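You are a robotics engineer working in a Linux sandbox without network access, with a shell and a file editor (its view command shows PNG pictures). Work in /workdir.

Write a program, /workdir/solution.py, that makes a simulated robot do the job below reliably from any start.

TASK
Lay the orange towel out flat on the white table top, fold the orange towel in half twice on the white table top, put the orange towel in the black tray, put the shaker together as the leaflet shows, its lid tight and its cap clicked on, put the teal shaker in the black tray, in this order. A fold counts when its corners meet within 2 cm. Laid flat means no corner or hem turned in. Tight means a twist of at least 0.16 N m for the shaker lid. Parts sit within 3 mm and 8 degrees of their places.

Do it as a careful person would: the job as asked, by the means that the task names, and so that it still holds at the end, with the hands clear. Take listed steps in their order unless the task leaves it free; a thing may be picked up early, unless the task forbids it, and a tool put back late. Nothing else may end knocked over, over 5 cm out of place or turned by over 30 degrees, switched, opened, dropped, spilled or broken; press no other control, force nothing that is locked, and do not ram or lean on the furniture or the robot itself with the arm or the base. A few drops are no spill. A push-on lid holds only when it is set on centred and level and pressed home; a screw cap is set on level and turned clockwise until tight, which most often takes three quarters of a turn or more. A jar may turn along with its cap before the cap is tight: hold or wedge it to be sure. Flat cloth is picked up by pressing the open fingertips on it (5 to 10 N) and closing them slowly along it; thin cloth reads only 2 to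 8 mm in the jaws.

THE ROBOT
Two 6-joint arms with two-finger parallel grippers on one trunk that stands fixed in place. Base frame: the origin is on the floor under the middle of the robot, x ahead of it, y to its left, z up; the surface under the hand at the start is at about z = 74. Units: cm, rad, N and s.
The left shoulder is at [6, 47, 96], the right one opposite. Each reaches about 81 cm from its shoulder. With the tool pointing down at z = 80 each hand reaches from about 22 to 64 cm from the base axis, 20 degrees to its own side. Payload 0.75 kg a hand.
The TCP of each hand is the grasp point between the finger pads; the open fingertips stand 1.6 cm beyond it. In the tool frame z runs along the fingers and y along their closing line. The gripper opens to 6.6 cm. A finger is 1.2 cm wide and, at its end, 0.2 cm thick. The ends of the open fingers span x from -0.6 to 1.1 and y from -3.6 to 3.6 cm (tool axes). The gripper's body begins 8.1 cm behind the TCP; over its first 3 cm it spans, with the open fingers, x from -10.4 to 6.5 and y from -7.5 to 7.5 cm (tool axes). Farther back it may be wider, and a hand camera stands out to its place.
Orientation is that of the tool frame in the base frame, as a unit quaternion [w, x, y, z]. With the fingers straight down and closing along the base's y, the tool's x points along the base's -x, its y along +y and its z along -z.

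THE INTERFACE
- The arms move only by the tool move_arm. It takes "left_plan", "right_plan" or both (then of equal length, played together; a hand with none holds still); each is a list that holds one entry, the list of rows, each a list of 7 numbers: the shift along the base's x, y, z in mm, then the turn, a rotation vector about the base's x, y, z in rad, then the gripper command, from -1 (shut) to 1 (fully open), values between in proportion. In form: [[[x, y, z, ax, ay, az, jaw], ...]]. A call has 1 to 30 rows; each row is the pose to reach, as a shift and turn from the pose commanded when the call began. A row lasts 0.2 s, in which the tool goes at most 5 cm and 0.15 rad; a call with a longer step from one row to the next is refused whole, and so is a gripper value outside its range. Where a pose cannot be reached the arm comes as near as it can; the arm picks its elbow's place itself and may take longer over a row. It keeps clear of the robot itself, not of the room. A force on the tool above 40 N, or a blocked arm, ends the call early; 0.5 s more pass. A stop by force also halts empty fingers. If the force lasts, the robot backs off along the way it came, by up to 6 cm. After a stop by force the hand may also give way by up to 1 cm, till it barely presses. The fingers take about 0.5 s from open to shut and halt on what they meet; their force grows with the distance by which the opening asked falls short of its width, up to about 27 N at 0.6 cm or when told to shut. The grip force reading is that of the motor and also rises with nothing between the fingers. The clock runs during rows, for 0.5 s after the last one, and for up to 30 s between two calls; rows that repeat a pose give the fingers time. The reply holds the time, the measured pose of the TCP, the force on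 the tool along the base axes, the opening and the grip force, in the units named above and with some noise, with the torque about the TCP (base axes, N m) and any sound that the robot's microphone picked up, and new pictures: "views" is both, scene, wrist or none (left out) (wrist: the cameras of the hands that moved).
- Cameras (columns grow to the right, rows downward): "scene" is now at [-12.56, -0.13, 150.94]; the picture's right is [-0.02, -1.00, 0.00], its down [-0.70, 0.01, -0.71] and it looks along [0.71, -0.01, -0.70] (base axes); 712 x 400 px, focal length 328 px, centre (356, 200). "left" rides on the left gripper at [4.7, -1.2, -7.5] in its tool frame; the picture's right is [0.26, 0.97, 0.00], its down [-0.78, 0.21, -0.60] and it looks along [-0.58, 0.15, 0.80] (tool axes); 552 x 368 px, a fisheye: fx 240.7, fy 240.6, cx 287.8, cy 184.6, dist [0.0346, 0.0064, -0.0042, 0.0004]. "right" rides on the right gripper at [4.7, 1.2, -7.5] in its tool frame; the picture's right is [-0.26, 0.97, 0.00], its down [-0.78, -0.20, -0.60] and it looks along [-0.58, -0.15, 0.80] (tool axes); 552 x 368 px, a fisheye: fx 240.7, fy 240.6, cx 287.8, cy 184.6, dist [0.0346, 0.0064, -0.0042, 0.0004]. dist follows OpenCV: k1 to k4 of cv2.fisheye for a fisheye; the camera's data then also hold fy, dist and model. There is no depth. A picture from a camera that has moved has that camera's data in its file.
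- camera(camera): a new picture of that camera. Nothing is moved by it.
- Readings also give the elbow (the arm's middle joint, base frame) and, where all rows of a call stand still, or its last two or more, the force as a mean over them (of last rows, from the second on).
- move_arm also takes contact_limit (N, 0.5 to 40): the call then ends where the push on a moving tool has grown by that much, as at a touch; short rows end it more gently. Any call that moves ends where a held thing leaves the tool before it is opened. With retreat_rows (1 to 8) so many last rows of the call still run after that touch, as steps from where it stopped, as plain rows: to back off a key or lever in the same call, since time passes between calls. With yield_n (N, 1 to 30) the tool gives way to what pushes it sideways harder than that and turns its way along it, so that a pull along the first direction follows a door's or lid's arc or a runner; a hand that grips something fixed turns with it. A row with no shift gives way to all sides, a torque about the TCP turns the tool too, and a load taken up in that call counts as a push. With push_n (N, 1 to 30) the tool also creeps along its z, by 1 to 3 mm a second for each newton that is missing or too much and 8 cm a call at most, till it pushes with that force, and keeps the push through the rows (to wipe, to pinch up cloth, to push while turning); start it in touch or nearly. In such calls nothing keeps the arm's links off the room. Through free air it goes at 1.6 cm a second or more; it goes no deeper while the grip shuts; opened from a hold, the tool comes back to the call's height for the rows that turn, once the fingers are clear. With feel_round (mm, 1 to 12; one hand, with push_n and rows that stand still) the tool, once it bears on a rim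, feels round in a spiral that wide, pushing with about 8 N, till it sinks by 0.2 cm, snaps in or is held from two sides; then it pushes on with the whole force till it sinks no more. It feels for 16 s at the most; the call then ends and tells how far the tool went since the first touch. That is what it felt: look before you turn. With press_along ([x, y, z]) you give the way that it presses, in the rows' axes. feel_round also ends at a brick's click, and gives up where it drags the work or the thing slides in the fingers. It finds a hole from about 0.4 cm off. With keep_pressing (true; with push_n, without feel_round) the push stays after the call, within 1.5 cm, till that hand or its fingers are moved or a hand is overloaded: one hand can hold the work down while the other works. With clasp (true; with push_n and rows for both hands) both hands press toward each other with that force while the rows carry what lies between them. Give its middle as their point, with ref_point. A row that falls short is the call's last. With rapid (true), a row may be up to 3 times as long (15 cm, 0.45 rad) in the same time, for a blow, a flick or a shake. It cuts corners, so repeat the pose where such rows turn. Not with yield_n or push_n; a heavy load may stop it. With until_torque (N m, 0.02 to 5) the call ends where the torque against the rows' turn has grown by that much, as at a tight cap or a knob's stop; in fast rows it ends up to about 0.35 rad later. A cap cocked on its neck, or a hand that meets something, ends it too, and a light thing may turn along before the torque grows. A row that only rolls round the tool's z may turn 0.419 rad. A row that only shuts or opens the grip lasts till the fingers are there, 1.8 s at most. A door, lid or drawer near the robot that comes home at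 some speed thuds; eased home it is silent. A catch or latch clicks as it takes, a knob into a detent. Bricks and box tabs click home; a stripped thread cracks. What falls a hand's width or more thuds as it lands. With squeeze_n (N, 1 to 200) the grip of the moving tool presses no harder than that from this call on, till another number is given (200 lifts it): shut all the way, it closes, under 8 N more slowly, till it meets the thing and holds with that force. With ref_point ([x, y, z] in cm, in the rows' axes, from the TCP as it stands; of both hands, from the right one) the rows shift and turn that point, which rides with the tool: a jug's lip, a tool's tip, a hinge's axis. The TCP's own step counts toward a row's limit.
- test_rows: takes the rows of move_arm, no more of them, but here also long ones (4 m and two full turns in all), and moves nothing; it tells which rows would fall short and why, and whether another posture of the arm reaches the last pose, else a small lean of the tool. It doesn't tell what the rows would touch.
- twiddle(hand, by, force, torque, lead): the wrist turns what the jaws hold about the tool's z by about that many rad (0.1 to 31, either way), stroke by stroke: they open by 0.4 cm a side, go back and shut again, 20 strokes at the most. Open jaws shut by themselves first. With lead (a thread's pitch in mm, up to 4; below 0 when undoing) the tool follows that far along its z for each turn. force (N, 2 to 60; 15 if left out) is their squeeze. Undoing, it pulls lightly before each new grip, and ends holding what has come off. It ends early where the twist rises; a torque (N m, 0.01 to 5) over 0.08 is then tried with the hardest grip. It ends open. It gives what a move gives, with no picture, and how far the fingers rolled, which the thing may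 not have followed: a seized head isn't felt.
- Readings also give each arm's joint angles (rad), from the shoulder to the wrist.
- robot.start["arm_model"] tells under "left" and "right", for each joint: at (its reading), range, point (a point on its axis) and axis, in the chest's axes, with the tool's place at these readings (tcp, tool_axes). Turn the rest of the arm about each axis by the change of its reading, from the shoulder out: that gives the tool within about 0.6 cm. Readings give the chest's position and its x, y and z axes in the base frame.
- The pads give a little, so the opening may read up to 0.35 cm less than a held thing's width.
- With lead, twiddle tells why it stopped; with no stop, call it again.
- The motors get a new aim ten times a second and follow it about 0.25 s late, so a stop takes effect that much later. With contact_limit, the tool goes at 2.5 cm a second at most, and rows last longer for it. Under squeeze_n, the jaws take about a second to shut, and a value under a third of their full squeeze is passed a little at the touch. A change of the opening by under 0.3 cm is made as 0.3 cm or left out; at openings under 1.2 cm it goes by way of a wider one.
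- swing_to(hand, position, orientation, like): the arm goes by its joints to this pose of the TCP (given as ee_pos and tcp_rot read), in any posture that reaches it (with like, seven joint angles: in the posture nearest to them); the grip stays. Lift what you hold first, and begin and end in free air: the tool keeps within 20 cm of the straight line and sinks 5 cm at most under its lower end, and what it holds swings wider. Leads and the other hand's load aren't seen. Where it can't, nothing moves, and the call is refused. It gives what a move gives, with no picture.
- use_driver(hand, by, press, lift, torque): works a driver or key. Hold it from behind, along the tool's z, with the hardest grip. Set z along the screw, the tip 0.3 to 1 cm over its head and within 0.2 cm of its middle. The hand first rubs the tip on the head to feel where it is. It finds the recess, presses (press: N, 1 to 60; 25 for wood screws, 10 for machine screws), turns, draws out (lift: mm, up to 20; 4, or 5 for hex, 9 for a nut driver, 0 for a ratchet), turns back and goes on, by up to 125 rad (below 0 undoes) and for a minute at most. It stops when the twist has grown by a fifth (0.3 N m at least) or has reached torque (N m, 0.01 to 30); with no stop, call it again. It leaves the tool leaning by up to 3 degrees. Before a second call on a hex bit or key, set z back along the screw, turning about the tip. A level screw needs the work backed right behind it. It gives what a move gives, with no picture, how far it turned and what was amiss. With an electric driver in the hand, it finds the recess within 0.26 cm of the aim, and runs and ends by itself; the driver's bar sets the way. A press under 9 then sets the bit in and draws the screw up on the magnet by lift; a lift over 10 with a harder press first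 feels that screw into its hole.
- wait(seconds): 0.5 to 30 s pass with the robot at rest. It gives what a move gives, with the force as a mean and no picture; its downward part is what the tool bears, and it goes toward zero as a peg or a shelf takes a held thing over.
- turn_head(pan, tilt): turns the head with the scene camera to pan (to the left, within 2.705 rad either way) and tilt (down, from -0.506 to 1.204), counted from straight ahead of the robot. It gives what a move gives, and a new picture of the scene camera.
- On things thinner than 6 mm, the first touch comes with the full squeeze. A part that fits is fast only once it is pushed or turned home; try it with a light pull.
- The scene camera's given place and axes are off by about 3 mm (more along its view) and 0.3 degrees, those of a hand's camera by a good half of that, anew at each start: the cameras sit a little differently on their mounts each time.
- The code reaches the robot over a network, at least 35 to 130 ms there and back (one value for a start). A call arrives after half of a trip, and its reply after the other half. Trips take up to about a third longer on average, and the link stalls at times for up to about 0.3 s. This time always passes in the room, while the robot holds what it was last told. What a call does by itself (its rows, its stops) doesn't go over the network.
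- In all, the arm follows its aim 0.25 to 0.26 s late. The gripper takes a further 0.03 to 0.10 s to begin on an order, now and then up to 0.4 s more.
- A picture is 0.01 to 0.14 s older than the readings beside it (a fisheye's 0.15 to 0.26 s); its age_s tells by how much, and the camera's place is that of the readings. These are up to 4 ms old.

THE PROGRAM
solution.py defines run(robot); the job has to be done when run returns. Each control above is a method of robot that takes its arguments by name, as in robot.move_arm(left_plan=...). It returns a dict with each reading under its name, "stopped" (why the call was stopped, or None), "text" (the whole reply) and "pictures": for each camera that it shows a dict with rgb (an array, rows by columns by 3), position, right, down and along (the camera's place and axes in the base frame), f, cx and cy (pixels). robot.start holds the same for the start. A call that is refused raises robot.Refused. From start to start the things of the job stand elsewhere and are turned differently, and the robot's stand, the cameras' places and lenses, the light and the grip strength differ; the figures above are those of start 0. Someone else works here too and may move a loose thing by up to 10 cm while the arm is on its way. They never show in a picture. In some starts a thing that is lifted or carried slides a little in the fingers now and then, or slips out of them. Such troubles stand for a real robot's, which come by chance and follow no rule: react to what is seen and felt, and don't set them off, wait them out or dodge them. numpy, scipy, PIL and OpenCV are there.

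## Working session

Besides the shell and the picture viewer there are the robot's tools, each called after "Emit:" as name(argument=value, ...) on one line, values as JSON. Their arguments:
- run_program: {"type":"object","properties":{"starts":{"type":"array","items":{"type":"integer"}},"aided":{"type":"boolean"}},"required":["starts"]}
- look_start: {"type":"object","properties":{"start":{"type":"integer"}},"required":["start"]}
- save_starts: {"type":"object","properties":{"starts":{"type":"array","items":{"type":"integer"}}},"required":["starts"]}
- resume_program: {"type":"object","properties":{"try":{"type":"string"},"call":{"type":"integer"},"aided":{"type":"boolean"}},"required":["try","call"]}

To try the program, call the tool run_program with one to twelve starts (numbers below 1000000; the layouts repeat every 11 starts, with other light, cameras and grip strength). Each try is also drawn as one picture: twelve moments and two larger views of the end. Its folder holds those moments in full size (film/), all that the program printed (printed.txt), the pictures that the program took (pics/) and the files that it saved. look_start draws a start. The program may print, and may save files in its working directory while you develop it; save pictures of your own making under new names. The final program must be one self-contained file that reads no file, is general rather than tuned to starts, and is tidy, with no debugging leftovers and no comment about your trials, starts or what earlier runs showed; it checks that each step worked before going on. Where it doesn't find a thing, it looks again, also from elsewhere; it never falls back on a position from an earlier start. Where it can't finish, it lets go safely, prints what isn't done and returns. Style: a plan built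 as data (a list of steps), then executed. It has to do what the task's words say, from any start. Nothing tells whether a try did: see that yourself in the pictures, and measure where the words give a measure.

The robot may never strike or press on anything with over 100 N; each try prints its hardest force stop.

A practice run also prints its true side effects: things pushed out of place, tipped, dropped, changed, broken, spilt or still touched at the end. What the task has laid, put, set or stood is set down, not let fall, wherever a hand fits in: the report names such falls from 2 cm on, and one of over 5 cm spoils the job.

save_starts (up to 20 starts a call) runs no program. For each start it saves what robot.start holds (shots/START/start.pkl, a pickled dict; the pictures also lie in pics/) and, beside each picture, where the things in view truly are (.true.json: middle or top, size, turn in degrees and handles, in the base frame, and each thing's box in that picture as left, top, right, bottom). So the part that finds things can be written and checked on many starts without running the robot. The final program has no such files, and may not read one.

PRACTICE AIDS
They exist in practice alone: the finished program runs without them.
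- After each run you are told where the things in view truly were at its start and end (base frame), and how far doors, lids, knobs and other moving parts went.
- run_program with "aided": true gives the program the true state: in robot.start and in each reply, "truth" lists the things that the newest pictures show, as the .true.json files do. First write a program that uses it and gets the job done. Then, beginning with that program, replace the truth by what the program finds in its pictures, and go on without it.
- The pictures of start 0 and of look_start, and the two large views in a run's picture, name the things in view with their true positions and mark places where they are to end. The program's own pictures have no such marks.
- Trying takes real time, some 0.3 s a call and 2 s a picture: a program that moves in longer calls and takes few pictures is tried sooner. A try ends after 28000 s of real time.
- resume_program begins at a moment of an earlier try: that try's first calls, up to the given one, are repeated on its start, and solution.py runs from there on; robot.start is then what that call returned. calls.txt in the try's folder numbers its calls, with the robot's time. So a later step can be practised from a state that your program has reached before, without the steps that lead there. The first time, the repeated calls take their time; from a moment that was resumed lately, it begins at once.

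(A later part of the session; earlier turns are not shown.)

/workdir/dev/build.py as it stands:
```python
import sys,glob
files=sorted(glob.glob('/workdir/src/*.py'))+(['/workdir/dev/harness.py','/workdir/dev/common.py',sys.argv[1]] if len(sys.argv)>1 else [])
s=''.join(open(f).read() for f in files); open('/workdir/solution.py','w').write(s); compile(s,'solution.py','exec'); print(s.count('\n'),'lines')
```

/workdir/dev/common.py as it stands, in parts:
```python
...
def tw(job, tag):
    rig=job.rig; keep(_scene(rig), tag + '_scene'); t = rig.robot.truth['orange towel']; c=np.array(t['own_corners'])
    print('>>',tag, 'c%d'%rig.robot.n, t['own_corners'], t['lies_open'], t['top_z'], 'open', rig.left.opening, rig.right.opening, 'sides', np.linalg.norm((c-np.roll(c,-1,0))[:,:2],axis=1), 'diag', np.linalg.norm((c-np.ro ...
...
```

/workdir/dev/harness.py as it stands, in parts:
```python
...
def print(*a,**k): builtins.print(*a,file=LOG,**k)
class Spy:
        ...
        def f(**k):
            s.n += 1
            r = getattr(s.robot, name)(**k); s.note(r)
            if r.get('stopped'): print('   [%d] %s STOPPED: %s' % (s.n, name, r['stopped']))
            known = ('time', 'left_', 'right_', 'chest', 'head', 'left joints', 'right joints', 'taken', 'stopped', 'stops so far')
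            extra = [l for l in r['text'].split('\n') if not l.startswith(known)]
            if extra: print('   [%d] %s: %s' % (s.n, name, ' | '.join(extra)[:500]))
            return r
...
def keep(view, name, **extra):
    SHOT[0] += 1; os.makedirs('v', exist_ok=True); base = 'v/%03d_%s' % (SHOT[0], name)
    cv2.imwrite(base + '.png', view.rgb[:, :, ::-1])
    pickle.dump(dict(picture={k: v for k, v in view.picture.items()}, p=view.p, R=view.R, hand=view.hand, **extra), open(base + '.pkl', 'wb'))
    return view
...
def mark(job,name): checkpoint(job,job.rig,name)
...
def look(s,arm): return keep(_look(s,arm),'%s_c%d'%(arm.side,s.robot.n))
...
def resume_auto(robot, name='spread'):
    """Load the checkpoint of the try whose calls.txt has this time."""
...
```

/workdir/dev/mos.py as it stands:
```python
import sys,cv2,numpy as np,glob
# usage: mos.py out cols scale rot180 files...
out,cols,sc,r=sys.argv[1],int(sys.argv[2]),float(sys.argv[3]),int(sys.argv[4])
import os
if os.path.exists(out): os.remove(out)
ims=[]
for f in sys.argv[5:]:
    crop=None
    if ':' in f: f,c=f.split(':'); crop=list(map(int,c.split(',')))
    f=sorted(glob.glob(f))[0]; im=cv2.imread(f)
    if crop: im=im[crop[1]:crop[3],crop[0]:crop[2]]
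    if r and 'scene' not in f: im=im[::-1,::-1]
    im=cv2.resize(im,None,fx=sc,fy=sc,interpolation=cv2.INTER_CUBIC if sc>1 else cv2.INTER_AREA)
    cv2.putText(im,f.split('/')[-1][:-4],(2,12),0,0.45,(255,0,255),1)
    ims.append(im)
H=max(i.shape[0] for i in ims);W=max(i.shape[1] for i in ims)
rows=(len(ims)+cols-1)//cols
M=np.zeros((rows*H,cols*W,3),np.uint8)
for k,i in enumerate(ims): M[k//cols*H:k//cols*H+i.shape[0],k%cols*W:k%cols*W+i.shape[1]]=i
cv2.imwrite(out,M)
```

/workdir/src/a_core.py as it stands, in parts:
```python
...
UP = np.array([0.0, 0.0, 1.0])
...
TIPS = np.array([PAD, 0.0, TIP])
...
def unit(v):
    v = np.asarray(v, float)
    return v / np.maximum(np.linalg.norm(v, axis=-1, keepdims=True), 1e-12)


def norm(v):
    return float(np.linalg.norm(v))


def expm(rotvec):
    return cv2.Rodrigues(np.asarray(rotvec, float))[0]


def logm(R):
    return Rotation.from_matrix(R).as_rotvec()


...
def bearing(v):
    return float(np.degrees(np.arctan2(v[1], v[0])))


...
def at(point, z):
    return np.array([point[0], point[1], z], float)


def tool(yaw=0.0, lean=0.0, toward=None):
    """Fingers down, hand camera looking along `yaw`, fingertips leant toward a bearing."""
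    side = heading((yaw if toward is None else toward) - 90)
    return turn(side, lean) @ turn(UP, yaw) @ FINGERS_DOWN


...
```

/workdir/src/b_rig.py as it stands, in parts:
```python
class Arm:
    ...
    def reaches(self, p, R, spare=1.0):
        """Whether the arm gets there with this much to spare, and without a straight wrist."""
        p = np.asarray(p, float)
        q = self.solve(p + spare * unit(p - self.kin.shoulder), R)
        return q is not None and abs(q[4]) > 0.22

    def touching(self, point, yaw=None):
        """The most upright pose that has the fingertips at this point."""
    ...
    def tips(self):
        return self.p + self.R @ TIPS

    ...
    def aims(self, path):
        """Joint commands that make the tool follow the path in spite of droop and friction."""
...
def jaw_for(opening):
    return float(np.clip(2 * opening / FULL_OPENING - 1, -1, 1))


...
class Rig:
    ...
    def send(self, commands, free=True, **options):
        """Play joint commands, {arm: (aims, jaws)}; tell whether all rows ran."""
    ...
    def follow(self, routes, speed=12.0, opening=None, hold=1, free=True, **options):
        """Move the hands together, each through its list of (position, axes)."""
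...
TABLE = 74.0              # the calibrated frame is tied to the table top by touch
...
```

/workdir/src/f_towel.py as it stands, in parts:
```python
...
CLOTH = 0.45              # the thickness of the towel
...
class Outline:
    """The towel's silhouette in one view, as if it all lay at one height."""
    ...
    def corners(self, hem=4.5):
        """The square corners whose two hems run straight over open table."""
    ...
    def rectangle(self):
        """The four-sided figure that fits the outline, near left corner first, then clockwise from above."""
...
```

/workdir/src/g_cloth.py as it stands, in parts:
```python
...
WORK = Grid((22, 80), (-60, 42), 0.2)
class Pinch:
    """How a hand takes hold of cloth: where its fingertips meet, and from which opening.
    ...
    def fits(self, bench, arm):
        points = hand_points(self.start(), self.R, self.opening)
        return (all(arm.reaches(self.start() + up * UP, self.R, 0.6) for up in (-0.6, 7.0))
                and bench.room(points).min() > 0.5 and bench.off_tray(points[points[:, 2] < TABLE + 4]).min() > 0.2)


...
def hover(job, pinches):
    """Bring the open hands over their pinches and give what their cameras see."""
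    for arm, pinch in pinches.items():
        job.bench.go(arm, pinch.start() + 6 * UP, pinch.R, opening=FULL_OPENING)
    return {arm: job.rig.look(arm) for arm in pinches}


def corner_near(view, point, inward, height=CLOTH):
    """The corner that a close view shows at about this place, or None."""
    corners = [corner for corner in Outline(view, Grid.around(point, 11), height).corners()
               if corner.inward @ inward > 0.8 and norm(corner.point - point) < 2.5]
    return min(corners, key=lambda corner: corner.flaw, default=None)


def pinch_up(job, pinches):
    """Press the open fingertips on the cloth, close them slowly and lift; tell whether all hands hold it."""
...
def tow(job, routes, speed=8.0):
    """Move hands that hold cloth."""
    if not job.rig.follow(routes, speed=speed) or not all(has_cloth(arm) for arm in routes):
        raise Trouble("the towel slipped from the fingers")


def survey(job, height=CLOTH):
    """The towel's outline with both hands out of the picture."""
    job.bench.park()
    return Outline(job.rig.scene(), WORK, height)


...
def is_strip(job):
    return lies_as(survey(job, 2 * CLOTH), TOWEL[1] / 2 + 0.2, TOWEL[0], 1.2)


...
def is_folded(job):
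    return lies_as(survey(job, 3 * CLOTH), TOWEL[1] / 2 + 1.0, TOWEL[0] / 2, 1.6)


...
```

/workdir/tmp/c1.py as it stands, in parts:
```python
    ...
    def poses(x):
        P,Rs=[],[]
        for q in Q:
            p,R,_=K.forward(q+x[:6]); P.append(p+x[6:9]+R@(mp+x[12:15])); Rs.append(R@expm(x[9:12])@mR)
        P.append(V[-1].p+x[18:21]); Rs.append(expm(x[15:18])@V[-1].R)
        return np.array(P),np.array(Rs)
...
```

```bash
cd /workdir; cat > dev/x7.py <<'E'
def cs(job,tag):
    v=keep(_scene(job.rig),tag+'_scene'); c=np.array(job.rig.robot.truth['orange towel']['own_corners'])
    print('  ',tag,c.tolist(),job.rig.robot.truth['orange towel']['top_z'],' '.join('%s%s o%.2f'%(a.side[0],a.tips.round(1),a.opening) for a in job.rig.arms)); return v
def arch(start,end,R0,R1,H,bulge):
    route=[]; mid=(start+end)/2
    for s,h in ((-.9,.3),(-.7,.62),(-.4,.88),(0,1),(.25,.75+bulge),(.5,.5+bulge),(.75,.25+bulge*.7),(1,0)):
        point=at(mid+s*(end-start)/2,end[2]+(TABLE+H-end[2])*h)
        R=expm(np.clip((s+.4)/1.2,0,1)*logm(R1@R0.T))@R0
        route.append((point-R@TIPS,R))
    return route
def fold1(job,lean=45,inset=1.5,dH=-1.0,bulge=0.0,hend=1.3):
    rig=job.rig; left,right=rig.arms
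    o=survey(job); box=o.rectangle()
    ahead,across=unit(box[1]+box[2]-box[0]-box[3]),unit(box[0]+box[1]-box[2]-box[3])
    cn=o.corners(); box=np.array([min(cn,key=lambda c:norm(c.point-b)).point for b in box]); print('corners',box[:,:2].round(1).tolist())
    near,far={left:box[0],right:box[3]},{left:box[1],right:box[2]}
    def pinches():
        out={}
        for arm,corner in far.items():
            for l in range(0,30,2):
                p=Pinch(corner-2.0*ahead-1.5*arm.sign*across,tool(bearing(ahead)-90*arm.sign,l,bearing(ahead)-90*arm.sign),3.6,-1.2*ahead)
                if p.fits(job.bench,arm): break
            out[arm]=p
        print('lean',l); return out
    for arm,view in hover(job,pinches()).items():
        seen=corner_near(view,far[arm],unit(-ahead-arm.sign*across)); print('far',arm.side,far[arm],seen and seen.point)
        if seen: far[arm]=seen.point
    pinch_up(job,pinches()); cs(job,'pinched')
    routes={}
    for arm,p in pinches().items():
        end=near[arm]+inset*ahead-1.5*arm.sign*across+hend*UP
        routes[arm]=arch(p.spot,end,arm.R,tool(bearing(ahead)-90*arm.sign,lean,bearing(ahead)),norm((end-p.spot)[:2])/2+dH,bulge)
    tow(job,{a:r[:4] for a,r in routes.items()},speed=6); cs(job,'top')
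    tow(job,{a:r[4:6] for a,r in routes.items()},speed=6); cs(job,'half')
    tow(job,{a:r[6:] for a,r in routes.items()},speed=5); cs(job,'end')
    for a in rig.arms: rig.look(a)
    w=3.5; cmd={}
    for a in rig.arms:
        p,R=routes[a][-1]; up=R[:,1]*np.sign(R[2,1]); sh=np.arange(1,7)/6
        cmd[a]=(a.aims([(p+s*w/2*up,R,None) for s in sh]),[jaw_for(s*w) for s in sh])
    rig.send(cmd); cs(job,'open')
    for a in rig.arms: rig.look(a)
    rig.follow({a:[(a.p-3*ahead+.5*UP,a.R),(a.p-4*ahead+6*UP,a.R)] for a in rig.arms},speed=5); cs(job,'off')
    for a in rig.arms: rig.look(a)
def main(robot):
    job=resume_auto(robot)
    fold1(job)
    is_strip(job); tw(job,'fold1'); mark(job,'fold1')
E
python3 dev/build.py dev/x7.py
```

```text
1847 lines
```

Emit:
resume_program(try="027_start0", call=262, aided=true)

```text
start 0: the program ran to its end; ended at 626 s after 34 calls; force stops 0; side effects: guest towel is still touched; picture: runs/030_start0/film.png
truly, at the start (base frame, cm): orange towel middle [62.5, 12.7, 76.5], its own corners [[65.9, 21.6, 74.3], [59.9, 7.1, 74.3], [56.5, -2.1, 74.3], [67.2, 23.5, 74.3]], 24% lying open; white table top top [59.5, -9.0, 74.0], turned -90.0 degrees; black tray top [52.1, -42.5, 74.4], turned -99.0 degrees; teal shaker middle [49.6, 15.8, 81.5], turned -106.0 degrees; whisk ball middle [41.0, 9.6, 75.8], turned -88.0 degrees; yellow strainer middle [34.0, 34.8, 75.1], turned -79.0 degrees; carry ring middle [44.3, 30.1, 74.4], turned 16.0 degrees; shaker lid middle [54.9, 27.5, 76.3], turned 87.0 degrees; spout cap middle [35.7, 11.7, 74.8], turned 89.0 degrees; blue tap lever middle [42.7, 44.7, 74.8], turned -90.0 degrees; white tap lever middle [51.7, 44.7, 74.8], turned -90.0 degrees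; orange seal cup middle [41.5, 51.8, 74.6], turned -90.0 degrees; coil spring middle [46.5, 51.7, 74.7], turned -90.0 degrees; screw bonnet middle [52.5, 50.8, 74.8], turned 90.0 degrees
truly, at the end (base frame, cm): orange towel middle [36.4, -1.3, 74.6], its own corners [[30.2, 21.1, 74.4], [29.9, -23.5, 74.3], [29.3, -23.6, 74.8], [29.8, 20.1, 77.1]], 51% lying open; white table top top [59.5, -9.0, 74.0], turned -90.0 degrees; black tray top [52.1, -42.5, 74.4], turned -99.0 degrees; teal shaker middle [58.9, 34.7, 81.5], turned -94.0 degrees; whisk ball middle [33.7, 24.6, 75.8], turned -109.0 degrees; yellow strainer middle [34.0, 34.8, 75.1], turned -79.0 degrees; carry ring middle [44.3, 30.1, 74.4], turned 16.0 degrees; shaker lid middle [54.9, 27.5, 76.3], turned 87.0 degrees; spout cap middle [27.2, 27.2, 74.8], turned 81.0 degrees; blue tap lever middle [42.7, 44.7, 74.8], turned -90.0 degrees; white tap lever middle [51.7, 44.7, 74.8], turned -90.0 degrees; black tray middle [52.1, -42.5, 75.4], turned -99.0 degrees; screw bonnet middle [52.5, 50.8, 74.8], turned 90.0 degrees
```

```bash
cd /workdir; cut -c1-235 runs/030*/log.txt | grep -v "^>> pinch_up"
```

```text
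resumed /workdir/runs/027_start0/ck_spread.pkl 262 262 0.0
corners [[29.2, 19.9], [57.6, 20.7], [58.4, -23.8], [28.7, -23.6]]
lean 0
far left [57.6  20.72 74.  ] [57.6  20.73 74.  ]
far right [ 58.4 -23.8  74. ] [ 58.2  -23.48  74.  ]
lean 0
pinch_up -> True
   pinched [[30.5, 21.3, 74.4], [30.4, -23.6, 74.3], [56.7, -22.3, 77.3], [55.8, 20.8, 76.0]] 77.9 l[56.1 18.9 76.5] o0.38 r[ 56.8 -21.3  76.6] o0.31
lean 0
   top [[30.5, 21.3, 74.4], [30.4, -23.6, 74.3], [42.9, -22.7, 87.2], [43.1, 20.5, 85.5]] 87.9 l[43.2 18.7 85.8] o0.38 r[ 43.2 -21.7  86.4] o0.29
   half [[30.5, 21.2, 74.4], [30.4, -23.6, 74.3], [35.9, -23.0, 81.5], [36.9, 20.4, 80.2]] 82.1 l[36.9 18.7 80.4] o0.36 r[ 36.6 -21.9  80.7] o0.29
   [280] move_arm: right hand out of reach, approached as far as the arm can: row 8 (row 8: the arm would meet the robot's body; short by 0.4 cm and 0.0 rad)
   end [[30.3, 21.2, 74.4], [29.9, -23.5, 74.3], [31.0, -23.1, 77.6], [31.9, 20.4, 76.2]] 78.0 l[32.  18.6 76.4] o0.36 r[ 31.8 -21.8  76.8] o0.29
   [284] move_arm: right hand out of reach, approached as far as the arm can: row 1 (row 1: the arm would meet the robot's body; short by 2.0 cm and 0.017 rad)
   open [[30.1, 21.1, 74.4], [29.9, -23.5, 74.3], [30.5, -23.0, 77.9], [31.1, 20.3, 75.5]] 77.9 l[31.1 18.7 75.6] o0.58 r[ 31.8 -22.2  76.7] o0.58
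   [288] move_arm: left hand out of reach, approached as far as the arm can: row 1 (row 1: the arm would meet the robot's body; short by 0.9 cm and 0.017 rad) | right hand out of reach, approached as far as the arm can: row 1 (row 1: t
   off [[30.2, 21.2, 74.3], [29.9, -23.5, 74.3], [29.6, -23.1, 76.9], [29.0, 20.1, 76.2]] 76.9 l[31.1 18.7 75.6] o3.47 r[ 31.8 -22.1  76.7] o3.47
   [292] move_arm: left hand out of reach, approached as far as the arm can: row 2 (row 2: the arm would meet the robot's body; short by 0.4 cm and 0.0 rad)
   [294] move_arm: left hand out of reach, approached as far as the arm can: row 1 (row 1: the arm would meet the robot's body; short by 1.2 cm and 0.035 rad)
   box [[29.7, 20.1], [44.4, 21.1], [43.6, -23.6], [29.5, -23.7]] [14.78 44.63 14.04 43.77] misfit 1.64 area 616.1600000000001
>> fold1 c296 [[30.2, 21.1, 74.4], [29.9, -23.5, 74.3], [29.3, -23.6, 74.8], [29.8, 20.1, 77.1]] 0.51 77.1 open 3.47 3.47 sides [44.6   0.61 43.7   1.08] diag [44.71 43.6 ]
== checkpoint fold1 call 296 t 625.9 real 85
```

```bash
cd /workdir; V=runs/029_start1/v; S=:330,110,560,263; python3 dev/mos.py tmp/m.png 4 0.8 1 $V/047*.png $V/049*.png $V/051*.png $V/054*.png $V/059*.png $V/061*.png $V/063*.png $V/065*.png; python3 dev/mos.py tmp/m2.png 4 1.9 1 $V/052*.png$S $V/055*.png$S $V/060*.png$S $V/068*.png$S; python3 - <<'E'
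import cv2,numpy as np
a=cv2.imread('/workdir/tmp/m.png');b=cv2.imread('/workdir/tmp/m2.png');w=max(a.shape[1],b.shape[1])
cv2.imwrite('/workdir/tmp/m.png',np.vstack([np.pad(i,((0,0),(0,w-i.shape[1]),(0,0))) for i in(a,b)]))
E
```

```text
(no output)
```

View /workdir/tmp/m.png

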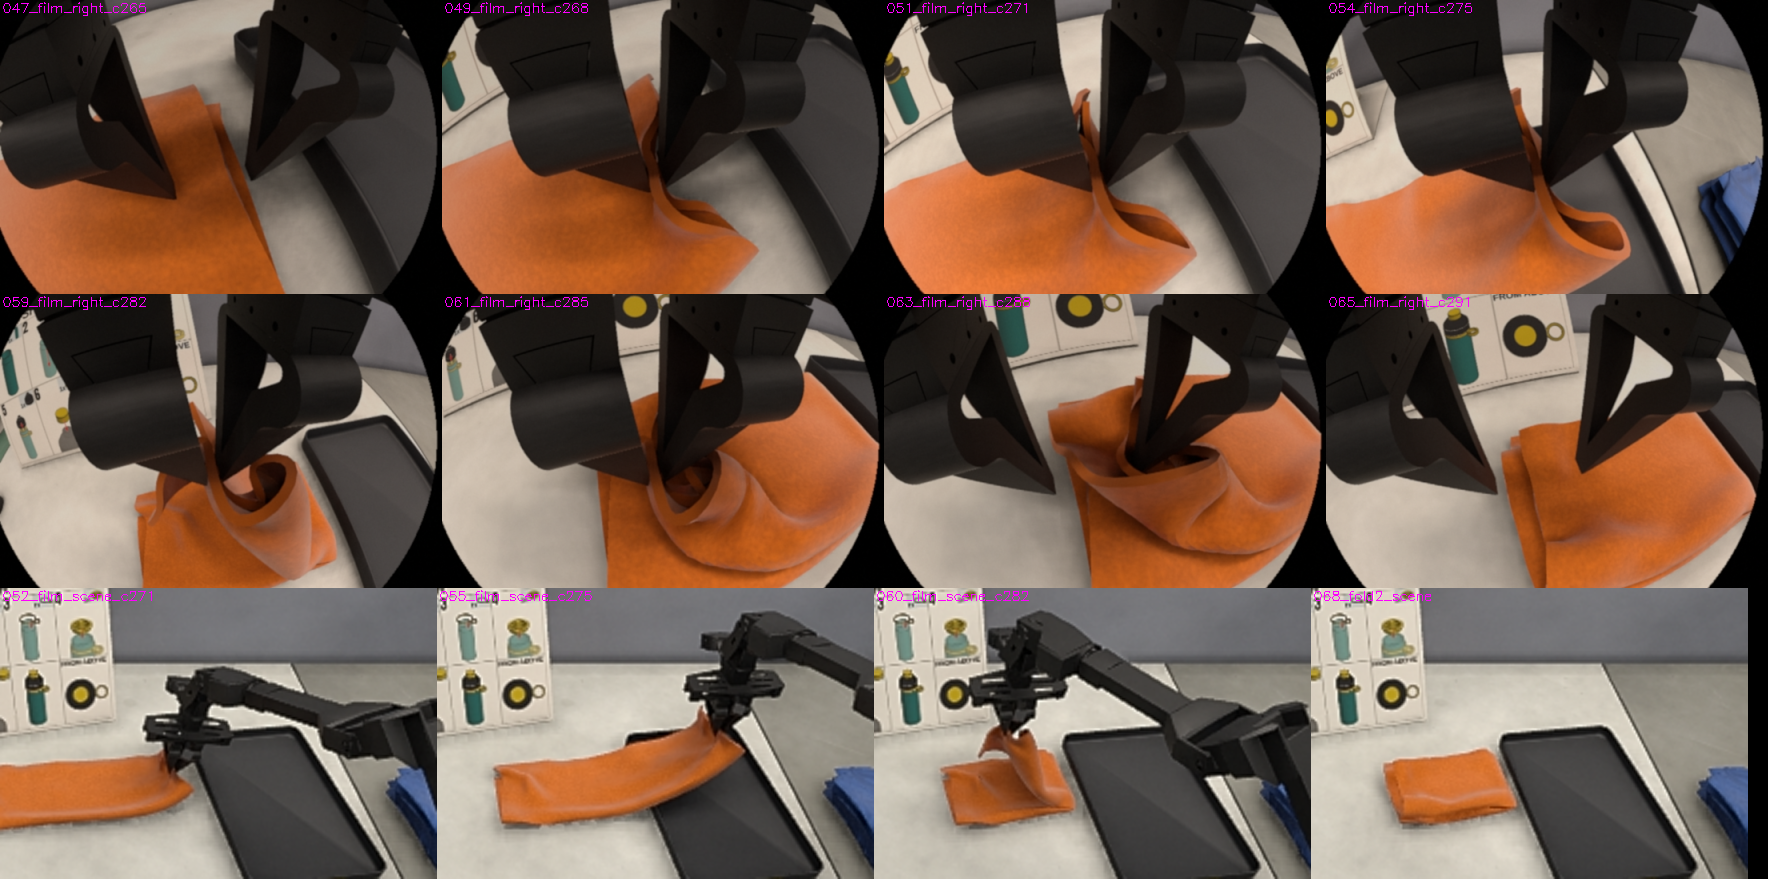

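```bash
cd /workdir
cat > dev/x7.py <<'E'
def cs(job,tag):
    v=keep(_scene(job.rig),tag+'_scene'); c=np.array(job.rig.robot.truth['orange towel']['own_corners'])
    print('  ',tag,c.tolist(),job.rig.robot.truth['orange towel']['top_z'],' '.join('%s%s o%.2f'%(a.side[0],a.tips.round(1),a.opening) for a in job.rig.arms if a.p[0]>26)); return v
def arch(start,end,R0,R1,H,bulge):
    route=[]; mid=(start+end)/2
    for s,h in ((-.9,.3),(-.7,.62),(-.4,.88),(0,1),(.25,.75+bulge),(.5,.5+bulge),(.75,.25+bulge*.7),(1,0)):
        point=at(mid+s*(end-start)/2,end[2]+(TABLE+H-end[2])*h)
        R=expm(np.clip((s+.4)/1.2,0,1)*logm(R1@R0.T))@R0
        route.append((point-R@TIPS,R))
    return route
def release(job,poses,onward,w=3.5):
    rig=job.rig; cmd={}
    for a,(p,R) in poses.items():
        up=R[:,1]*np.sign(-R[:,1]@onward); sh=np.arange(1,7)/6
        cmd[a]=(a.aims([(p+s*w/2*max(up[2],0)*UP+s*.5*onward,R,None) for s in sh]),[jaw_for(s*w) for s in sh])
    rig.send(cmd); cs(job,'open')
    for a in poses: rig.look(a)
    rig.follow({a:[(a.p+2*onward+1*UP,a.R),(a.p+2.5*onward+6*UP,a.R)] for a in poses},speed=4); cs(job,'off')
    for a in poses: rig.look(a)
def nearest(view,point,inward,h=CLOTH,reach=4):
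    cn=[c for c in Outline(view,WORK,h).corners() if c.inward@inward>.75 and norm(c.point-point)<reach]
    return min(cn,key=lambda c:norm(c.point-point),default=None)
def fold1(job,lean=28,inset=2.2,dH=-1.0,bulge=0.0,hend=1.3,skew=.7):
    rig=job.rig; left,right=rig.arms
    o=survey(job); box=o.rectangle()
    ahead,across=unit(box[1]+box[2]-box[0]-box[3]),unit(box[0]+box[1]-box[2]-box[3])
    cn=o.corners(); box=np.array([min(cn,key=lambda c:norm(c.point-b)).point for b in box]); print('corners',box[:,:2].round(1).tolist())
    near,far={left:box[0],right:box[3]},{left:box[1],right:box[2]}
    def pinches():
        out={}
        for arm,corner in far.items():
            for l in range(0,30,2):
                p=Pinch(corner-2.0*ahead-1.5*arm.sign*across,tool(bearing(ahead)-90*arm.sign,l,bearing(ahead)-90*arm.sign),3.6,-1.2*ahead)
                if p.fits(job.bench,arm): break
            out[arm]=p
        return out
    for arm,view in hover(job,pinches()).items():
        seen=corner_near(view,far[arm],unit(-ahead-arm.sign*across))
        if seen: far[arm]=seen.point
    pinch_up(job,pinches()); v=cs(job,'pinched')
    def routes():
        out={}
        for arm,p in pinches().items():
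            end=near[arm]+inset*ahead+(skew-1.8*arm.sign)*across+hend*UP
            out[arm]=arch(p.spot,end,p.R,tool(bearing(ahead)-90*arm.sign,lean,bearing(ahead)),norm((end-p.spot)[:2])/2+dH,bulge)
        return out
    def update(v):
        for arm in near:
            c=nearest(v,near[arm],unit(ahead-arm.sign*across)); print('     near',c and c.point)
            if c: near[arm]=c.point
    update(v)
    tow(job,{a:r[:4] for a,r in routes().items()},speed=6); update(cs(job,'top'))
    tow(job,{a:r[4:] for a,r in routes().items()},speed=5); cs(job,'end')
    release(job,{a:r[-1] for a,r in routes().items()},-ahead)
def fold2(job,side=3.0,inset=2.5,lean=12,dH=-1.5,hend=2.0,bulge=0.0):
    rig=job.rig; arm=rig.right
    o=survey(job,2*CLOTH); box=o.rectangle()
    across=unit(box[0]+box[1]-box[2]-box[3]); ahead=np.cross(across,UP)
    def pinch(c): return {arm:Pinch(c+side*ahead+2.3*across,tool(bearing(ahead)),4.2,1.3*across)}
    seen=corner_near(hover(job,pinch(box[3]))[arm],box[3],unit(across+ahead),2*CLOTH); print('end',box[3],seen and seen.point)
    pinch_up(job,pinch(seen.point if seen else box[3])); cs(job,'pinched'); rig.look(arm)
    start=at(arm.tips,TABLE); way=unit(start-box.mean(0))
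    tow(job,{arm:[arm.touching(start+b*way+u*UP,bearing(ahead)) for b,u in((1,6),(7,10),(18,12))]},speed=6); v=cs(job,'dragged')
    def target(v,c):
        c=nearest(v,c,unit(ahead-across),2*CLOTH,9); print('     target',c and (c.point,c.hems,c.flaw)); return c
    c=target(v,box[0]+19*way)
    across=-max(c.hems,key=lambda h:abs(h[1])); ahead=np.cross(across,UP)
    def route():
        end=c.point+side*ahead-inset*across+hend*UP
        for l in range(lean,-30,-3):
            R=tool(bearing(ahead),l,bearing(-across))
            if arm.reaches(end-R@TIPS+2.5*across+6*UP,R,.5): break
        print('lean',l); return arch(end-39.5*across,end,tool(bearing(ahead)),R,39.5/2+dH,bulge)
    tow(job,{arm:route()[1:4]},speed=6); c=target(cs(job,'top'),c.point) or c; rig.look(arm)
    r=route()
    tow(job,{arm:r[4:6]},speed=5); cs(job,'half'); rig.look(arm)
    tow(job,{arm:r[6:]},speed=5); cs(job,'end'); rig.look(arm)
    release(job,{arm:r[-1]},across,4.0)
def main(robot):
    job=resume_auto(robot)
    fold1(job); is_strip(job); tw(job,'fold1'); mark(job,'fold1')
    fold2(job); is_folded(job); tw(job,'fold2'); mark(job,'fold2')
E
cat > dev/lg.sh <<'E'
#!/bin/sh
for r in "$@"; do cut -c1-200 /workdir/runs/$r*/log.txt | grep -v "^>> pinch_up\|^pinch_up -> True\|^resumed\|^== check"; done
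E
chmod +x dev/lg.sh; python3 dev/build.py dev/x7.py
```

```text
1881 lines
```

Emit:
resume_program(try="027_start0", call=262, aided=true)

```text
start 0: the program ran to its end; ended at 679 s after 62 calls; force stops 0; side effects: none; picture: runs/031_start0/film.png
truly, at the start (base frame, cm): orange towel middle [62.5, 12.7, 76.5], its own corners [[65.9, 21.6, 74.3], [59.9, 7.1, 74.3], [56.5, -2.1, 74.3], [67.2, 23.5, 74.3]], 24% lying open; white table top top [59.5, -9.0, 74.0], turned -90.0 degrees; black tray top [52.1, -42.5, 74.4], turned -99.0 degrees; teal shaker middle [49.6, 15.8, 81.5], turned -106.0 degrees; whisk ball middle [41.0, 9.6, 75.8], turned -88.0 degrees; yellow strainer middle [34.0, 34.8, 75.1], turned -79.0 degrees; carry ring middle [44.3, 30.1, 74.4], turned 16.0 degrees; shaker lid middle [54.9, 27.5, 76.3], turned 87.0 degrees; spout cap middle [35.7, 11.7, 74.8], turned 89.0 degrees; blue tap lever middle [42.7, 44.7, 74.8], turned -90.0 degrees; white tap lever middle [51.7, 44.7, 74.8], turned -90.0 degrees; orange seal cup middle [41.5, 51.8, 74.6], turned -90.0 degrees; coil spring middle [46.5, 51.7, 74.7], turned -90.0 degrees; screw bonnet middle [52.5, 50.8, 74.8], turned 90.0 degrees
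truly, at the end (base frame, cm): orange towel middle [34.1, -10.3, 75.5], its own corners [[29.8, 4.5, 74.4], [37.6, -23.2, 75.4], [30.7, 2.9, 76.3], [28.8, 2.1, 75.6]], 32% lying open; white table top top [59.5, -9.0, 74.0], turned -90.0 degrees; black tray top [52.1, -42.5, 74.4], turned -99.0 degrees; teal shaker middle [58.9, 34.7, 81.5], turned -94.0 degrees; whisk ball middle [33.7, 24.6, 75.8], turned -109.0 degrees; yellow strainer middle [34.0, 34.8, 75.1], turned -79.0 degrees; carry ring middle [44.3, 30.1, 74.4], turned 16.0 degrees; shaker lid middle [54.9, 27.5, 76.3], turned 87.0 degrees; spout cap middle [27.2, 27.2, 74.8], turned 81.0 degrees; orange seal cup middle [41.5, 57.3, 74.6], turned -90.0 degrees; orange seal cup middle [41.5, 51.8, 74.6], turned -90.0 degrees; blue tap lever middle [42.7, 44.7, 74.8], turned -90.0 degrees; folded blue t-shirt middle [44.5, -72.7, 79.2], turned -90.0 degrees; coil spring middle [46.5, 57.2, 74.7], turned -90.0 degrees; folded blue t-shirt middle [44.5, -73.2, 77.1], turned -89.0 degrees; folded blue t-shirt middle [44.5, -72.7, 75.0], turned -91.0 degrees
```

```bash
cd /workdir; dev/lg.sh 031; ls runs/031*/v/*.png | xargs -n1 basename | tr '\n' ' '
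```

```text
corners [[29.2, 19.9], [57.6, 20.7], [58.4, -23.8], [28.7, -23.6]]
   pinched [[29.8, 20.9, 74.4], [30.4, -24.0, 74.3], [56.5, -22.5, 77.4], [55.6, 20.5, 76.1]] 77.4 l[55.9 18.6 76.3] o0.52 r[ 56.7 -21.5  76.7] o0.45
     near [30.52 20.6  74.  ]
     near [ 30.71 -23.87  74.  ]
   top [[29.8, 20.9, 74.4], [30.4, -23.9, 74.3], [44.3, -22.5, 85.7], [44.1, 20.7, 84.9]] 86.1 l[44.3 18.9 85. ] o0.50 r[ 44.4 -21.5  84.7] o0.43
     near [30.55 20.6  74.  ]
     near [ 30.68 -23.84  74.  ]
   end [[29.2, 20.8, 74.5], [30.2, -23.9, 74.3], [32.1, -22.4, 76.4], [32.4, 21.0, 75.6]] 76.7 l[32.6 19.3 75.6] o0.50 r[ 32.7 -21.3  75.3] o0.43
   open [[29.2, 20.9, 74.4], [30.2, -23.7, 74.3], [30.8, -22.8, 75.9], [29.9, 20.7, 76.5]] 76.5 l[32.2 19.6 76.2] o3.51 r[ 32.4 -21.5  76.3] o3.51
   off [[29.2, 20.9, 74.4], [30.2, -23.7, 74.3], [30.6, -22.9, 74.9], [29.3, 20.7, 75.7]] 75.8 l[29.5 19.6 82.3] o3.51 r[ 30.1 -21.3  82.5] o3.51
   box [[29.0, 20.8], [43.6, 21.4], [44.9, -23.4], [30.0, -23.4]] [14.58 44.78 14.88 44.21] misfit 0.46 area 665.4400000000002
>> fold1 c292 [[29.2, 20.9, 74.4], [30.2, -23.7, 74.3], [30.6, -22.9, 74.9], [29.3, 20.7, 75.7]] 0.51 75.8 open 3.51 3.51 sides [44.61  0.89 43.62  0.22] diag [43.82 44.41]
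end [ 30.04 -23.37  74.  ] [ 30.44 -23.42  74.  ]
   pinched [[28.9, 20.5, 74.4], [31.1, -23.8, 74.3], [32.0, -20.7, 78.7], [29.0, 20.3, 75.6]] 78.7 r[ 34.4 -20.6  77.1] o0.32
   dragged [[29.7, 4.5, 74.4], [29.7, -32.3, 74.3], [30.1, -38.5, 87.9], [28.7, 2.1, 75.5]] 87.9 r[ 32.2 -38.3  86.2] o0.32
     target (array([29.9 ,  4.15, 74.  ]), array([[ 1.  , -0.09,  0.  ],
       [-0.16, -0.99,  0.  ]]), np.float64(0.39895159090408305))
lean 3
   top [[29.7, 4.4, 74.4], [29.5, -32.4, 74.7], [27.2, -18.2, 94.0], [28.8, 2.0, 75.5]] 94.0 r[ 29.3 -18.5  92.2] o0.32
     target (array([29.9 ,  4.09, 74.  ]), array([[ 1.  , -0.09,  0.  ],
       [-0.15, -0.99,  0.  ]]), np.float64(0.37148486064305347))
lean 3
   half [[29.7, 4.4, 74.4], [29.2, -30.6, 78.3], [28.7, -8.2, 85.9], [28.8, 2.0, 75.5]] 85.9 r[30.9 -8.5 84.2] o0.32
   end [[29.8, 4.5, 74.4], [37.7, -23.1, 75.5], [30.2, 1.5, 77.8], [28.8, 2.1, 75.6]] 78.2 r[32.5  1.3 76.2] o0.32
   open [[29.8, 4.5, 74.4], [37.6, -23.2, 75.4], [30.7, 2.9, 76.3], [28.8, 2.1, 75.6]] 78.7 r[32.5  1.6 76.1] o3.98
   off [[29.8, 4.5, 74.4], [37.6, -23.2, 75.4], [30.7, 2.9, 76.3], [28.8, 2.1, 75.6]] 78.7 r[33.   4.3 81.9] o3.98
   box [[30.1, 4.2], [43.9, 2.3], [41.1, -24.2], [23.9, -22.1]] [13.87 26.65 17.27 27.02] misfit 2.30 area 407.2000000000001
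>> fold2 c324 [[29.8, 4.5, 74.4], [37.6, -23.2, 75.4], [30.7, 2.9, 76.3], [28.8, 2.1, 75.6]] 0.32 78.7 open 3.51 3.98 sides [28.78 27.    2.06  2.6 ] diag [ 1.84 26.79]
001_scene_c263.png 002_left_c266.png 003_right_c267.png 004_pinch_up_scene.png 005_pinched_scene.png 006_top_scene.png 007_end_scene.png 008_open_scene.png 009_left_c282.png 010_right_c283.png 011_off_scene.png 012_left_c286.png 013_right_c287.png 014_scene_c291.png 015_fold1_scene.png 016_scene_c293.png 017_right_c295.png 018_pinch_up_scene.png 019_pinched_scene.png 020_right_c303.png 021_dragged_scene.png 022_top_scene.png 023_right_c308.png 024_half_scene.png 025_right_c311.png 026_end_scene.png 027_right_c314.png 028_open_scene.png 029_right_c317.png 030_off_scene.png 031_right_c320.png 032_scene_c323.png 033_fold2_scene.png 
```

```bash
cd /workdir; sed -i 's/Pinch(c+side\*ahead+2.3\*across,tool(bearing(ahead)),4.2,1.3\*across)/Pinch(c+side*ahead+2.3*across,tool(bearing(ahead),12,bearing(across)),4.2,1.3*across)/' dev/x7.py; python3 dev/build.py dev/x7.py
```

```text
1881 lines
```

Emit:
resume_program(try="027_start0", call=262, aided=true)

```text
start 0: the program ran to its end; ended at 678 s after 62 calls; force stops 0; side effects: none; picture: runs/032_start0/film.png
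truly, at the start (base frame, cm): orange towel middle [62.5, 12.7, 76.5], its own corners [[65.9, 21.6, 74.3], [59.9, 7.1, 74.3], [56.5, -2.1, 74.3], [67.2, 23.5, 74.3]], 24% lying open; white table top top [59.5, -9.0, 74.0], turned -90.0 degrees; black tray top [52.1, -42.5, 74.4], turned -99.0 degrees; teal shaker middle [49.6, 15.8, 81.5], turned -106.0 degrees; whisk ball middle [41.0, 9.6, 75.8], turned -88.0 degrees; yellow strainer middle [34.0, 34.8, 75.1], turned -79.0 degrees; carry ring middle [44.3, 30.1, 74.4], turned 16.0 degrees; shaker lid middle [54.9, 27.5, 76.3], turned 87.0 degrees; spout cap middle [35.7, 11.7, 74.8], turned 89.0 degrees; blue tap lever middle [42.7, 44.7, 74.8], turned -90.0 degrees; white tap lever middle [51.7, 44.7, 74.8], turned -90.0 degrees; orange seal cup middle [41.5, 51.8, 74.6], turned -90.0 degrees; coil spring middle [46.5, 51.7, 74.7], turned -90.0 degrees; screw bonnet middle [52.5, 50.8, 74.8], turned 90.0 degrees
truly, at the end (base frame, cm): orange towel middle [34.5, -11.2, 75.4], its own corners [[29.1, 0.7, 74.3], [28.3, -2.2, 76.8], [29.5, -0.4, 76.0], [28.9, 0.8, 75.7]], 28% lying open; white table top top [59.5, -9.0, 74.0], turned -90.0 degrees; black tray top [52.1, -42.5, 74.4], turned -99.0 degrees; teal shaker middle [58.9, 34.7, 81.5], turned -94.0 degrees; whisk ball middle [33.7, 24.6, 75.8], turned -109.0 degrees; yellow strainer middle [34.0, 34.8, 75.1], turned -79.0 degrees; carry ring middle [44.3, 30.1, 74.4], turned 16.0 degrees; shaker lid middle [54.9, 27.5, 76.3], turned 87.0 degrees; spout cap middle [27.2, 27.2, 74.8], turned 81.0 degrees; orange seal cup middle [41.5, 57.3, 74.6], turned -90.0 degrees; orange seal cup middle [41.5, 51.8, 74.6], turned -90.0 degrees; blue tap lever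 middle [42.7, 44.7, 74.8], turned -90.0 degrees; folded blue t-shirt middle [44.5, -72.7, 79.2], turned -90.0 degrees; coil spring middle [46.5, 57.2, 74.7], turned -90.0 degrees; folded blue t-shirt middle [44.5, -73.2, 77.1], turned -89.0 degrees; folded blue t-shirt middle [44.5, -72.7, 75.0], turned -91.0 degrees
```

Emit:
resume_program(try="027_start1", call=200, aided=true)

```text
start 1: the program ran to its end; ended at 522 s after 62 calls; force stops 0; side effects: none; picture: runs/033_start1/film.png
truly, at the start (base frame, cm): orange towel middle [62.4, 12.2, 76.4], its own corners [[65.6, 22.9, 74.3], [59.7, 7.6, 74.3], [52.9, -2.4, 74.3], [67.5, 23.6, 78.5]], 29% lying open; white table top top [59.5, -9.0, 74.0], turned -90.0 degrees; black tray top [50.9, -41.2, 74.4], turned -83.0 degrees; teal shaker middle [37.6, 13.9, 81.5], turned -70.0 degrees; whisk ball middle [44.9, 15.8, 75.8], turned -97.0 degrees; yellow strainer middle [29.0, 27.5, 75.1], turned -95.0 degrees; carry ring middle [44.7, 30.0, 74.4], turned 34.0 degrees; shaker lid middle [55.2, 30.7, 76.3], turned 71.0 degrees; spout cap middle [53.3, 20.9, 74.8], turned 96.0 degrees; blue tap lever middle [42.7, 44.7, 74.8], turned -90.0 degrees; black tray middle [50.9, -41.2, 75.4], turned -83.0 degrees
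truly, at the end (base frame, cm): orange towel middle [33.6, -12.1, 75.2], its own corners [[28.8, 0.3, 74.3], [27.5, -2.8, 75.6], [28.0, -2.1, 75.2], [30.4, 0.2, 76.5]], 29% lying open; white table top top [59.5, -9.0, 74.0], turned -90.0 degrees; black tray top [50.9, -41.2, 74.4], turned -83.0 degrees; teal shaker middle [34.8, 35.0, 81.5], turned -76.0 degrees; whisk ball middle [50.6, 36.2, 75.8], turned -147.0 degrees; yellow strainer middle [29.0, 27.5, 75.1], turned -95.0 degrees; carry ring middle [44.7, 30.0, 74.4], turned 34.0 degrees; shaker lid middle [55.2, 30.7, 76.3], turned 71.0 degrees; spout cap middle [27.8, 35.5, 74.8], turned 97.0 degrees; orange seal cup middle [41.5, 57.3, 74.6], turned -90.0 degrees; orange seal cup middle [41.5, 51.8, 74.6], turned -90.0 degrees; blue tap lever middle [42.7, 44.7, 74.8], turned -90.0 degrees; folded blue t-shirt middle [44.5, -72.7, 79.2], turned -90.0 degrees; folded blue t-shirt middle [44.5, -73.2, 77.1], turned -89.0 degrees; folded blue t-shirt middle [44.5, -72.7, 75.0], turned -91.0 degrees; screw bonnet middle [52.5, 57.8, 74.8], turned 90.0 degrees
```

```bash
cd /workdir; dev/lg.sh 032 033
```

```text
corners [[29.2, 20.0], [57.6, 20.7], [58.4, -23.8], [28.8, -23.6]]
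   pinched [[30.2, 21.0, 74.4], [30.4, -23.8, 74.3], [56.7, -22.4, 77.4], [56.1, 20.1, 76.3]] 77.8 l[56.3 18.6 77.1] o0.52 r[ 56.9 -21.5  76.8] o0.47
     near [30.67 20.7  74.  ]
     near [ 30.6 -23.6  74. ]
   top [[30.3, 21.1, 74.4], [30.4, -23.8, 74.3], [44.2, -22.3, 85.6], [44.2, 20.5, 84.1]] 86.1 l[44.3 19.1 84.8] o0.52 r[ 44.4 -21.4  84.9] o0.45
     near [31.04 20.8  74.  ]
     near [ 30.6 -23.6  74. ]
   end [[28.7, 20.6, 74.5], [30.4, -23.8, 74.3], [32.1, -22.0, 76.1], [33.3, 20.9, 75.2]] 76.5 l[33.3 19.6 75.7] o0.52 r[ 32.7 -20.9  75.4] o0.27
   open [[28.7, 20.7, 74.5], [30.4, -23.6, 74.3], [30.9, -22.8, 75.6], [30.6, 20.5, 78.2]] 78.2 l[32.8 20.  76.1] o3.53 r[ 32.3 -21.2  76.3] o3.46
   off [[28.7, 20.7, 74.3], [30.4, -23.6, 74.3], [30.7, -22.9, 74.9], [28.4, 21.0, 75.6]] 75.6 l[30.1 20.2 82.1] o3.53 r[ 29.9 -21.1  82.5] o3.46
   box [[28.5, 21.2], [42.7, 21.7], [45.0, -22.9], [30.2, -23.3]] [14.22 44.73 14.72 44.51] misfit 0.57 area 656.2000000000002
>> fold1 c292 [[28.7, 20.7, 74.3], [30.4, -23.6, 74.3], [30.7, -22.9, 74.9], [28.4, 21.0, 75.6]] 0.52 75.6 open 3.53 3.46 sides [44.33  0.76 43.96  0.42] diag [43.65 44.64]
end [ 30.24 -23.29  74.  ] [ 30.75 -23.34  74.  ]
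   pinched [[28.4, 19.8, 74.3], [31.9, -21.4, 78.5], [31.4, -20.6, 79.2], [28.2, 19.9, 75.7]] 79.2 r[ 34.4 -20.8  77. ] o0.54
   dragged [[28.5, -0.5, 74.3], [30.2, -38.9, 87.7], [29.7, -38.0, 88.2], [28.3, -0.4, 75.7]] 88.2 r[ 32.5 -38.6  86.2] o0.52
     target (array([28.69, -0.64, 74.  ]), array([[ 0.99,  0.13,  0.  ],
       [-0.09, -1.  ,  0.  ]]), np.float64(0.7113925173201326))
lean 12
   top [[28.7, -0.6, 74.3], [27.3, -23.0, 93.8], [27.2, -21.6, 94.2], [28.6, -0.5, 75.7]] 94.2 r[ 29.7 -23.1  92.3] o0.52
     target (array([29.03, -0.87, 74.  ]), array([[ 0.99,  0.13,  0.  ],
       [-0.16, -0.99,  0.  ]]), np.float64(0.7834857504569832))
lean 12
   half [[28.7, -0.6, 74.3], [28.3, -13.3, 85.7], [28.3, -11.7, 85.7], [28.6, -0.5, 75.7]] 85.7 r[ 30.8 -13.5  84.1] o0.52
   end [[29.1, 0.7, 74.3], [29.3, -3.3, 77.7], [29.2, -1.9, 77.3], [28.9, 0.8, 75.7]] 79.0 r[31.9 -3.6 76.1] o0.52
   open [[29.1, 0.7, 74.3], [28.3, -2.3, 76.8], [29.4, -0.8, 76.8], [28.9, 0.8, 75.7]] 79.8 r[31.8 -3.1 76.5] o4.03
   off [[29.1, 0.7, 74.3], [28.3, -2.2, 76.8], [29.5, -0.4, 76.0], [28.9, 0.8, 75.7]] 79.3 r[31.9 -0.4 82.3] o4.03
   box [[28.8, 1.0], [42.5, -0.0], [42.5, -22.3], [26.5, -22.3]] [13.76 22.31 15.93 23.36] misfit 0.63 area 344.68000000000006
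>> fold2 c324 [[29.1, 0.7, 74.3], [28.3, -2.2, 76.8], [29.5, -0.4, 76.0], [28.9, 0.8, 75.7]] 0.28 79.3 open 3.53 4.03 sides [3.01 2.16 1.34 0.22] diag [1.17 3.06]
corners [[29.6, 18.3], [58.8, 18.4], [58.4, -25.9], [29.7, -24.9]]
   pinched [[31.8, 19.3, 74.3], [29.7, -25.4, 74.4], [56.4, -25.8, 76.2], [57.2, 17.4, 76.2]] 77.5 l[56.8 16.3 76.9] o0.36 r[ 56.3 -24.   76.3] o0.76
     near [32.29 19.29 74.  ]
     near [ 30.   -24.87  74.  ]
   top [[31.8, 19.3, 74.3], [29.7, -25.4, 74.4], [44.2, -25.1, 85.4], [45.9, 18.2, 83.9]] 86.6 l[45.4 17.3 84.5] o0.32 r[ 44.1 -23.3  85.2] o0.76
     near [32.24 19.   74.  ]
     near [ 30.   -24.88  74.  ]
   end [[31.4, 18.9, 74.3], [29.5, -25.3, 74.4], [32.4, -24.3, 75.7], [35.0, 18.7, 75.2]] 77.3 l[34.4 17.8 75.6] o0.36 r[ 32.3 -22.4  75.5] o0.32
   open [[31.4, 18.9, 74.3], [29.6, -25.3, 74.4], [30.3, -23.6, 76.6], [33.4, 18.8, 76.8]] 76.8 l[33.9 18.  76.1] o3.46 r[ 31.6 -22.7  76.1] o3.49
   off [[31.4, 18.9, 74.3], [29.6, -25.3, 74.4], [29.6, -23.5, 75.5], [32.9, 18.9, 76.4]] 76.4 l[31.3 17.9 82.2] o3.46 r[ 29.1 -22.7  82.2] o3.49
   box [[31.3, 19.2], [46.1, 18.9], [44.1, -25.0], [29.5, -24.7]] [14.89 43.93 14.56 43.92] misfit 0.56 area 656.8000000000002
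>> fold1 c230 [[31.4, 18.9, 74.3], [29.6, -25.3, 74.4], [29.6, -23.5, 75.5], [32.9, 18.9, 76.4]] 0.52 76.4 open 3.46 3.49 sides [44.24  1.8  42.53  1.5 ] diag [42.44 44.32]
end [ 29.54 -24.71  74.  ] [ 29.61 -24.98  74.  ]
   pinched [[31.0, 18.0, 74.3], [30.6, -23.0, 77.7], [29.9, -22.0, 78.5], [32.6, 18.1, 76.5]] 78.6 r[ 33.3 -22.4  77.2] o0.47
   dragged [[28.2, -1.1, 74.3], [26.6, -40.4, 87.1], [26.0, -39.2, 87.5], [29.7, -1.1, 76.5]] 87.7 r[ 29.3 -39.9  86.2] o0.43
     target (array([28.25, -1.52, 74.  ]), array([[ 0.98,  0.22,  0.  ],
       [-0.13, -0.99,  0.  ]]), np.float64(0.8884556679811826))
lean 12
   top [[28.2, -1.2, 74.3], [25.3, -23.7, 92.9], [24.9, -22.4, 93.0], [29.8, -1.2, 76.5]] 93.7 r[ 28.3 -24.1  92.2] o0.43
     target (array([28.31, -1.72, 74.  ]), array([[ 0.97,  0.24,  0.  ],
       [-0.16, -0.99,  0.  ]]), np.float64(0.9523102678450022))
lean 12
   half [[28.2, -1.2, 74.3], [26.6, -13.9, 84.7], [26.1, -12.8, 84.7], [29.8, -1.2, 76.5]] 85.5 r[ 29.5 -14.4  84.1] o0.43
   end [[28.8, 0.3, 74.3], [28.1, -4.0, 76.8], [27.6, -3.1, 76.4], [30.3, 0.2, 76.4]] 78.1 r[31.  -4.6 76.1] o0.43
   open [[28.8, 0.3, 74.3], [27.5, -2.8, 75.7], [28.0, -2.1, 75.2], [30.4, 0.2, 76.5]] 77.6 r[30.8 -4.1 76.1] o4.00
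   off [[28.8, 0.3, 74.3], [27.5, -2.8, 75.6], [28.0, -2.1, 75.2], [30.4, 0.2, 76.5]] 77.6 r[31.  -1.6 82. ] o4.00
   box [[28.4, 0.7], [42.6, -1.5], [39.7, -23.9], [23.1, -21.9]] [14.39 22.67 16.74 23.25] misfit 0.85 area 355.9600000000001
>> fold2 c262 [[28.8, 0.3, 74.3], [27.5, -2.8, 75.6], [28.0, -2.1, 75.2], [30.4, 0.2, 76.5]] 0.29 77.6 open 3.46 4.0 sides [3.36 0.86 3.32 1.6 ] diag [2.53 4.17]
```

```bash
cd /workdir; cat > dev/two.py <<'E'
import sys,glob,subprocess,cv2,numpy as np
# two.py run from to [crop] : hand views on top, scene crops below
run=glob.glob('/workdir/runs/'+sys.argv[1]+'*')[0]; lo,hi=int(sys.argv[2]),int(sys.argv[3]); crop=sys.argv[4] if len(sys.argv)>4 else '320,170,540,320'
fs=[f for f in sorted(glob.glob(run+'/v/*.png')) if lo<=int(f.split('/')[-1][:3])<=hi]
h=[f for f in fs if 'scene' not in f]; s=[f+':'+crop for f in fs if f.endswith('_scene.png') and 'pinch_up' not in f]; ims=[]
for l,sc in ((h,'0.6'),(s,'1.5')):
    if l: subprocess.run(['python3','/workdir/dev/mos.py','/workdir/tmp/m.png','5',sc,'1']+l); ims.append(cv2.imread('/workdir/tmp/m.png'))
w=max(i.shape[1] for i in ims); cv2.imwrite('/workdir/tmp/m.png',np.vstack([np.pad(i,((0,0),(0,w-i.shape[1]),(0,0))) for i in ims]))
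E
python3 dev/two.py 032 21 33
```

```text
(no output)
```

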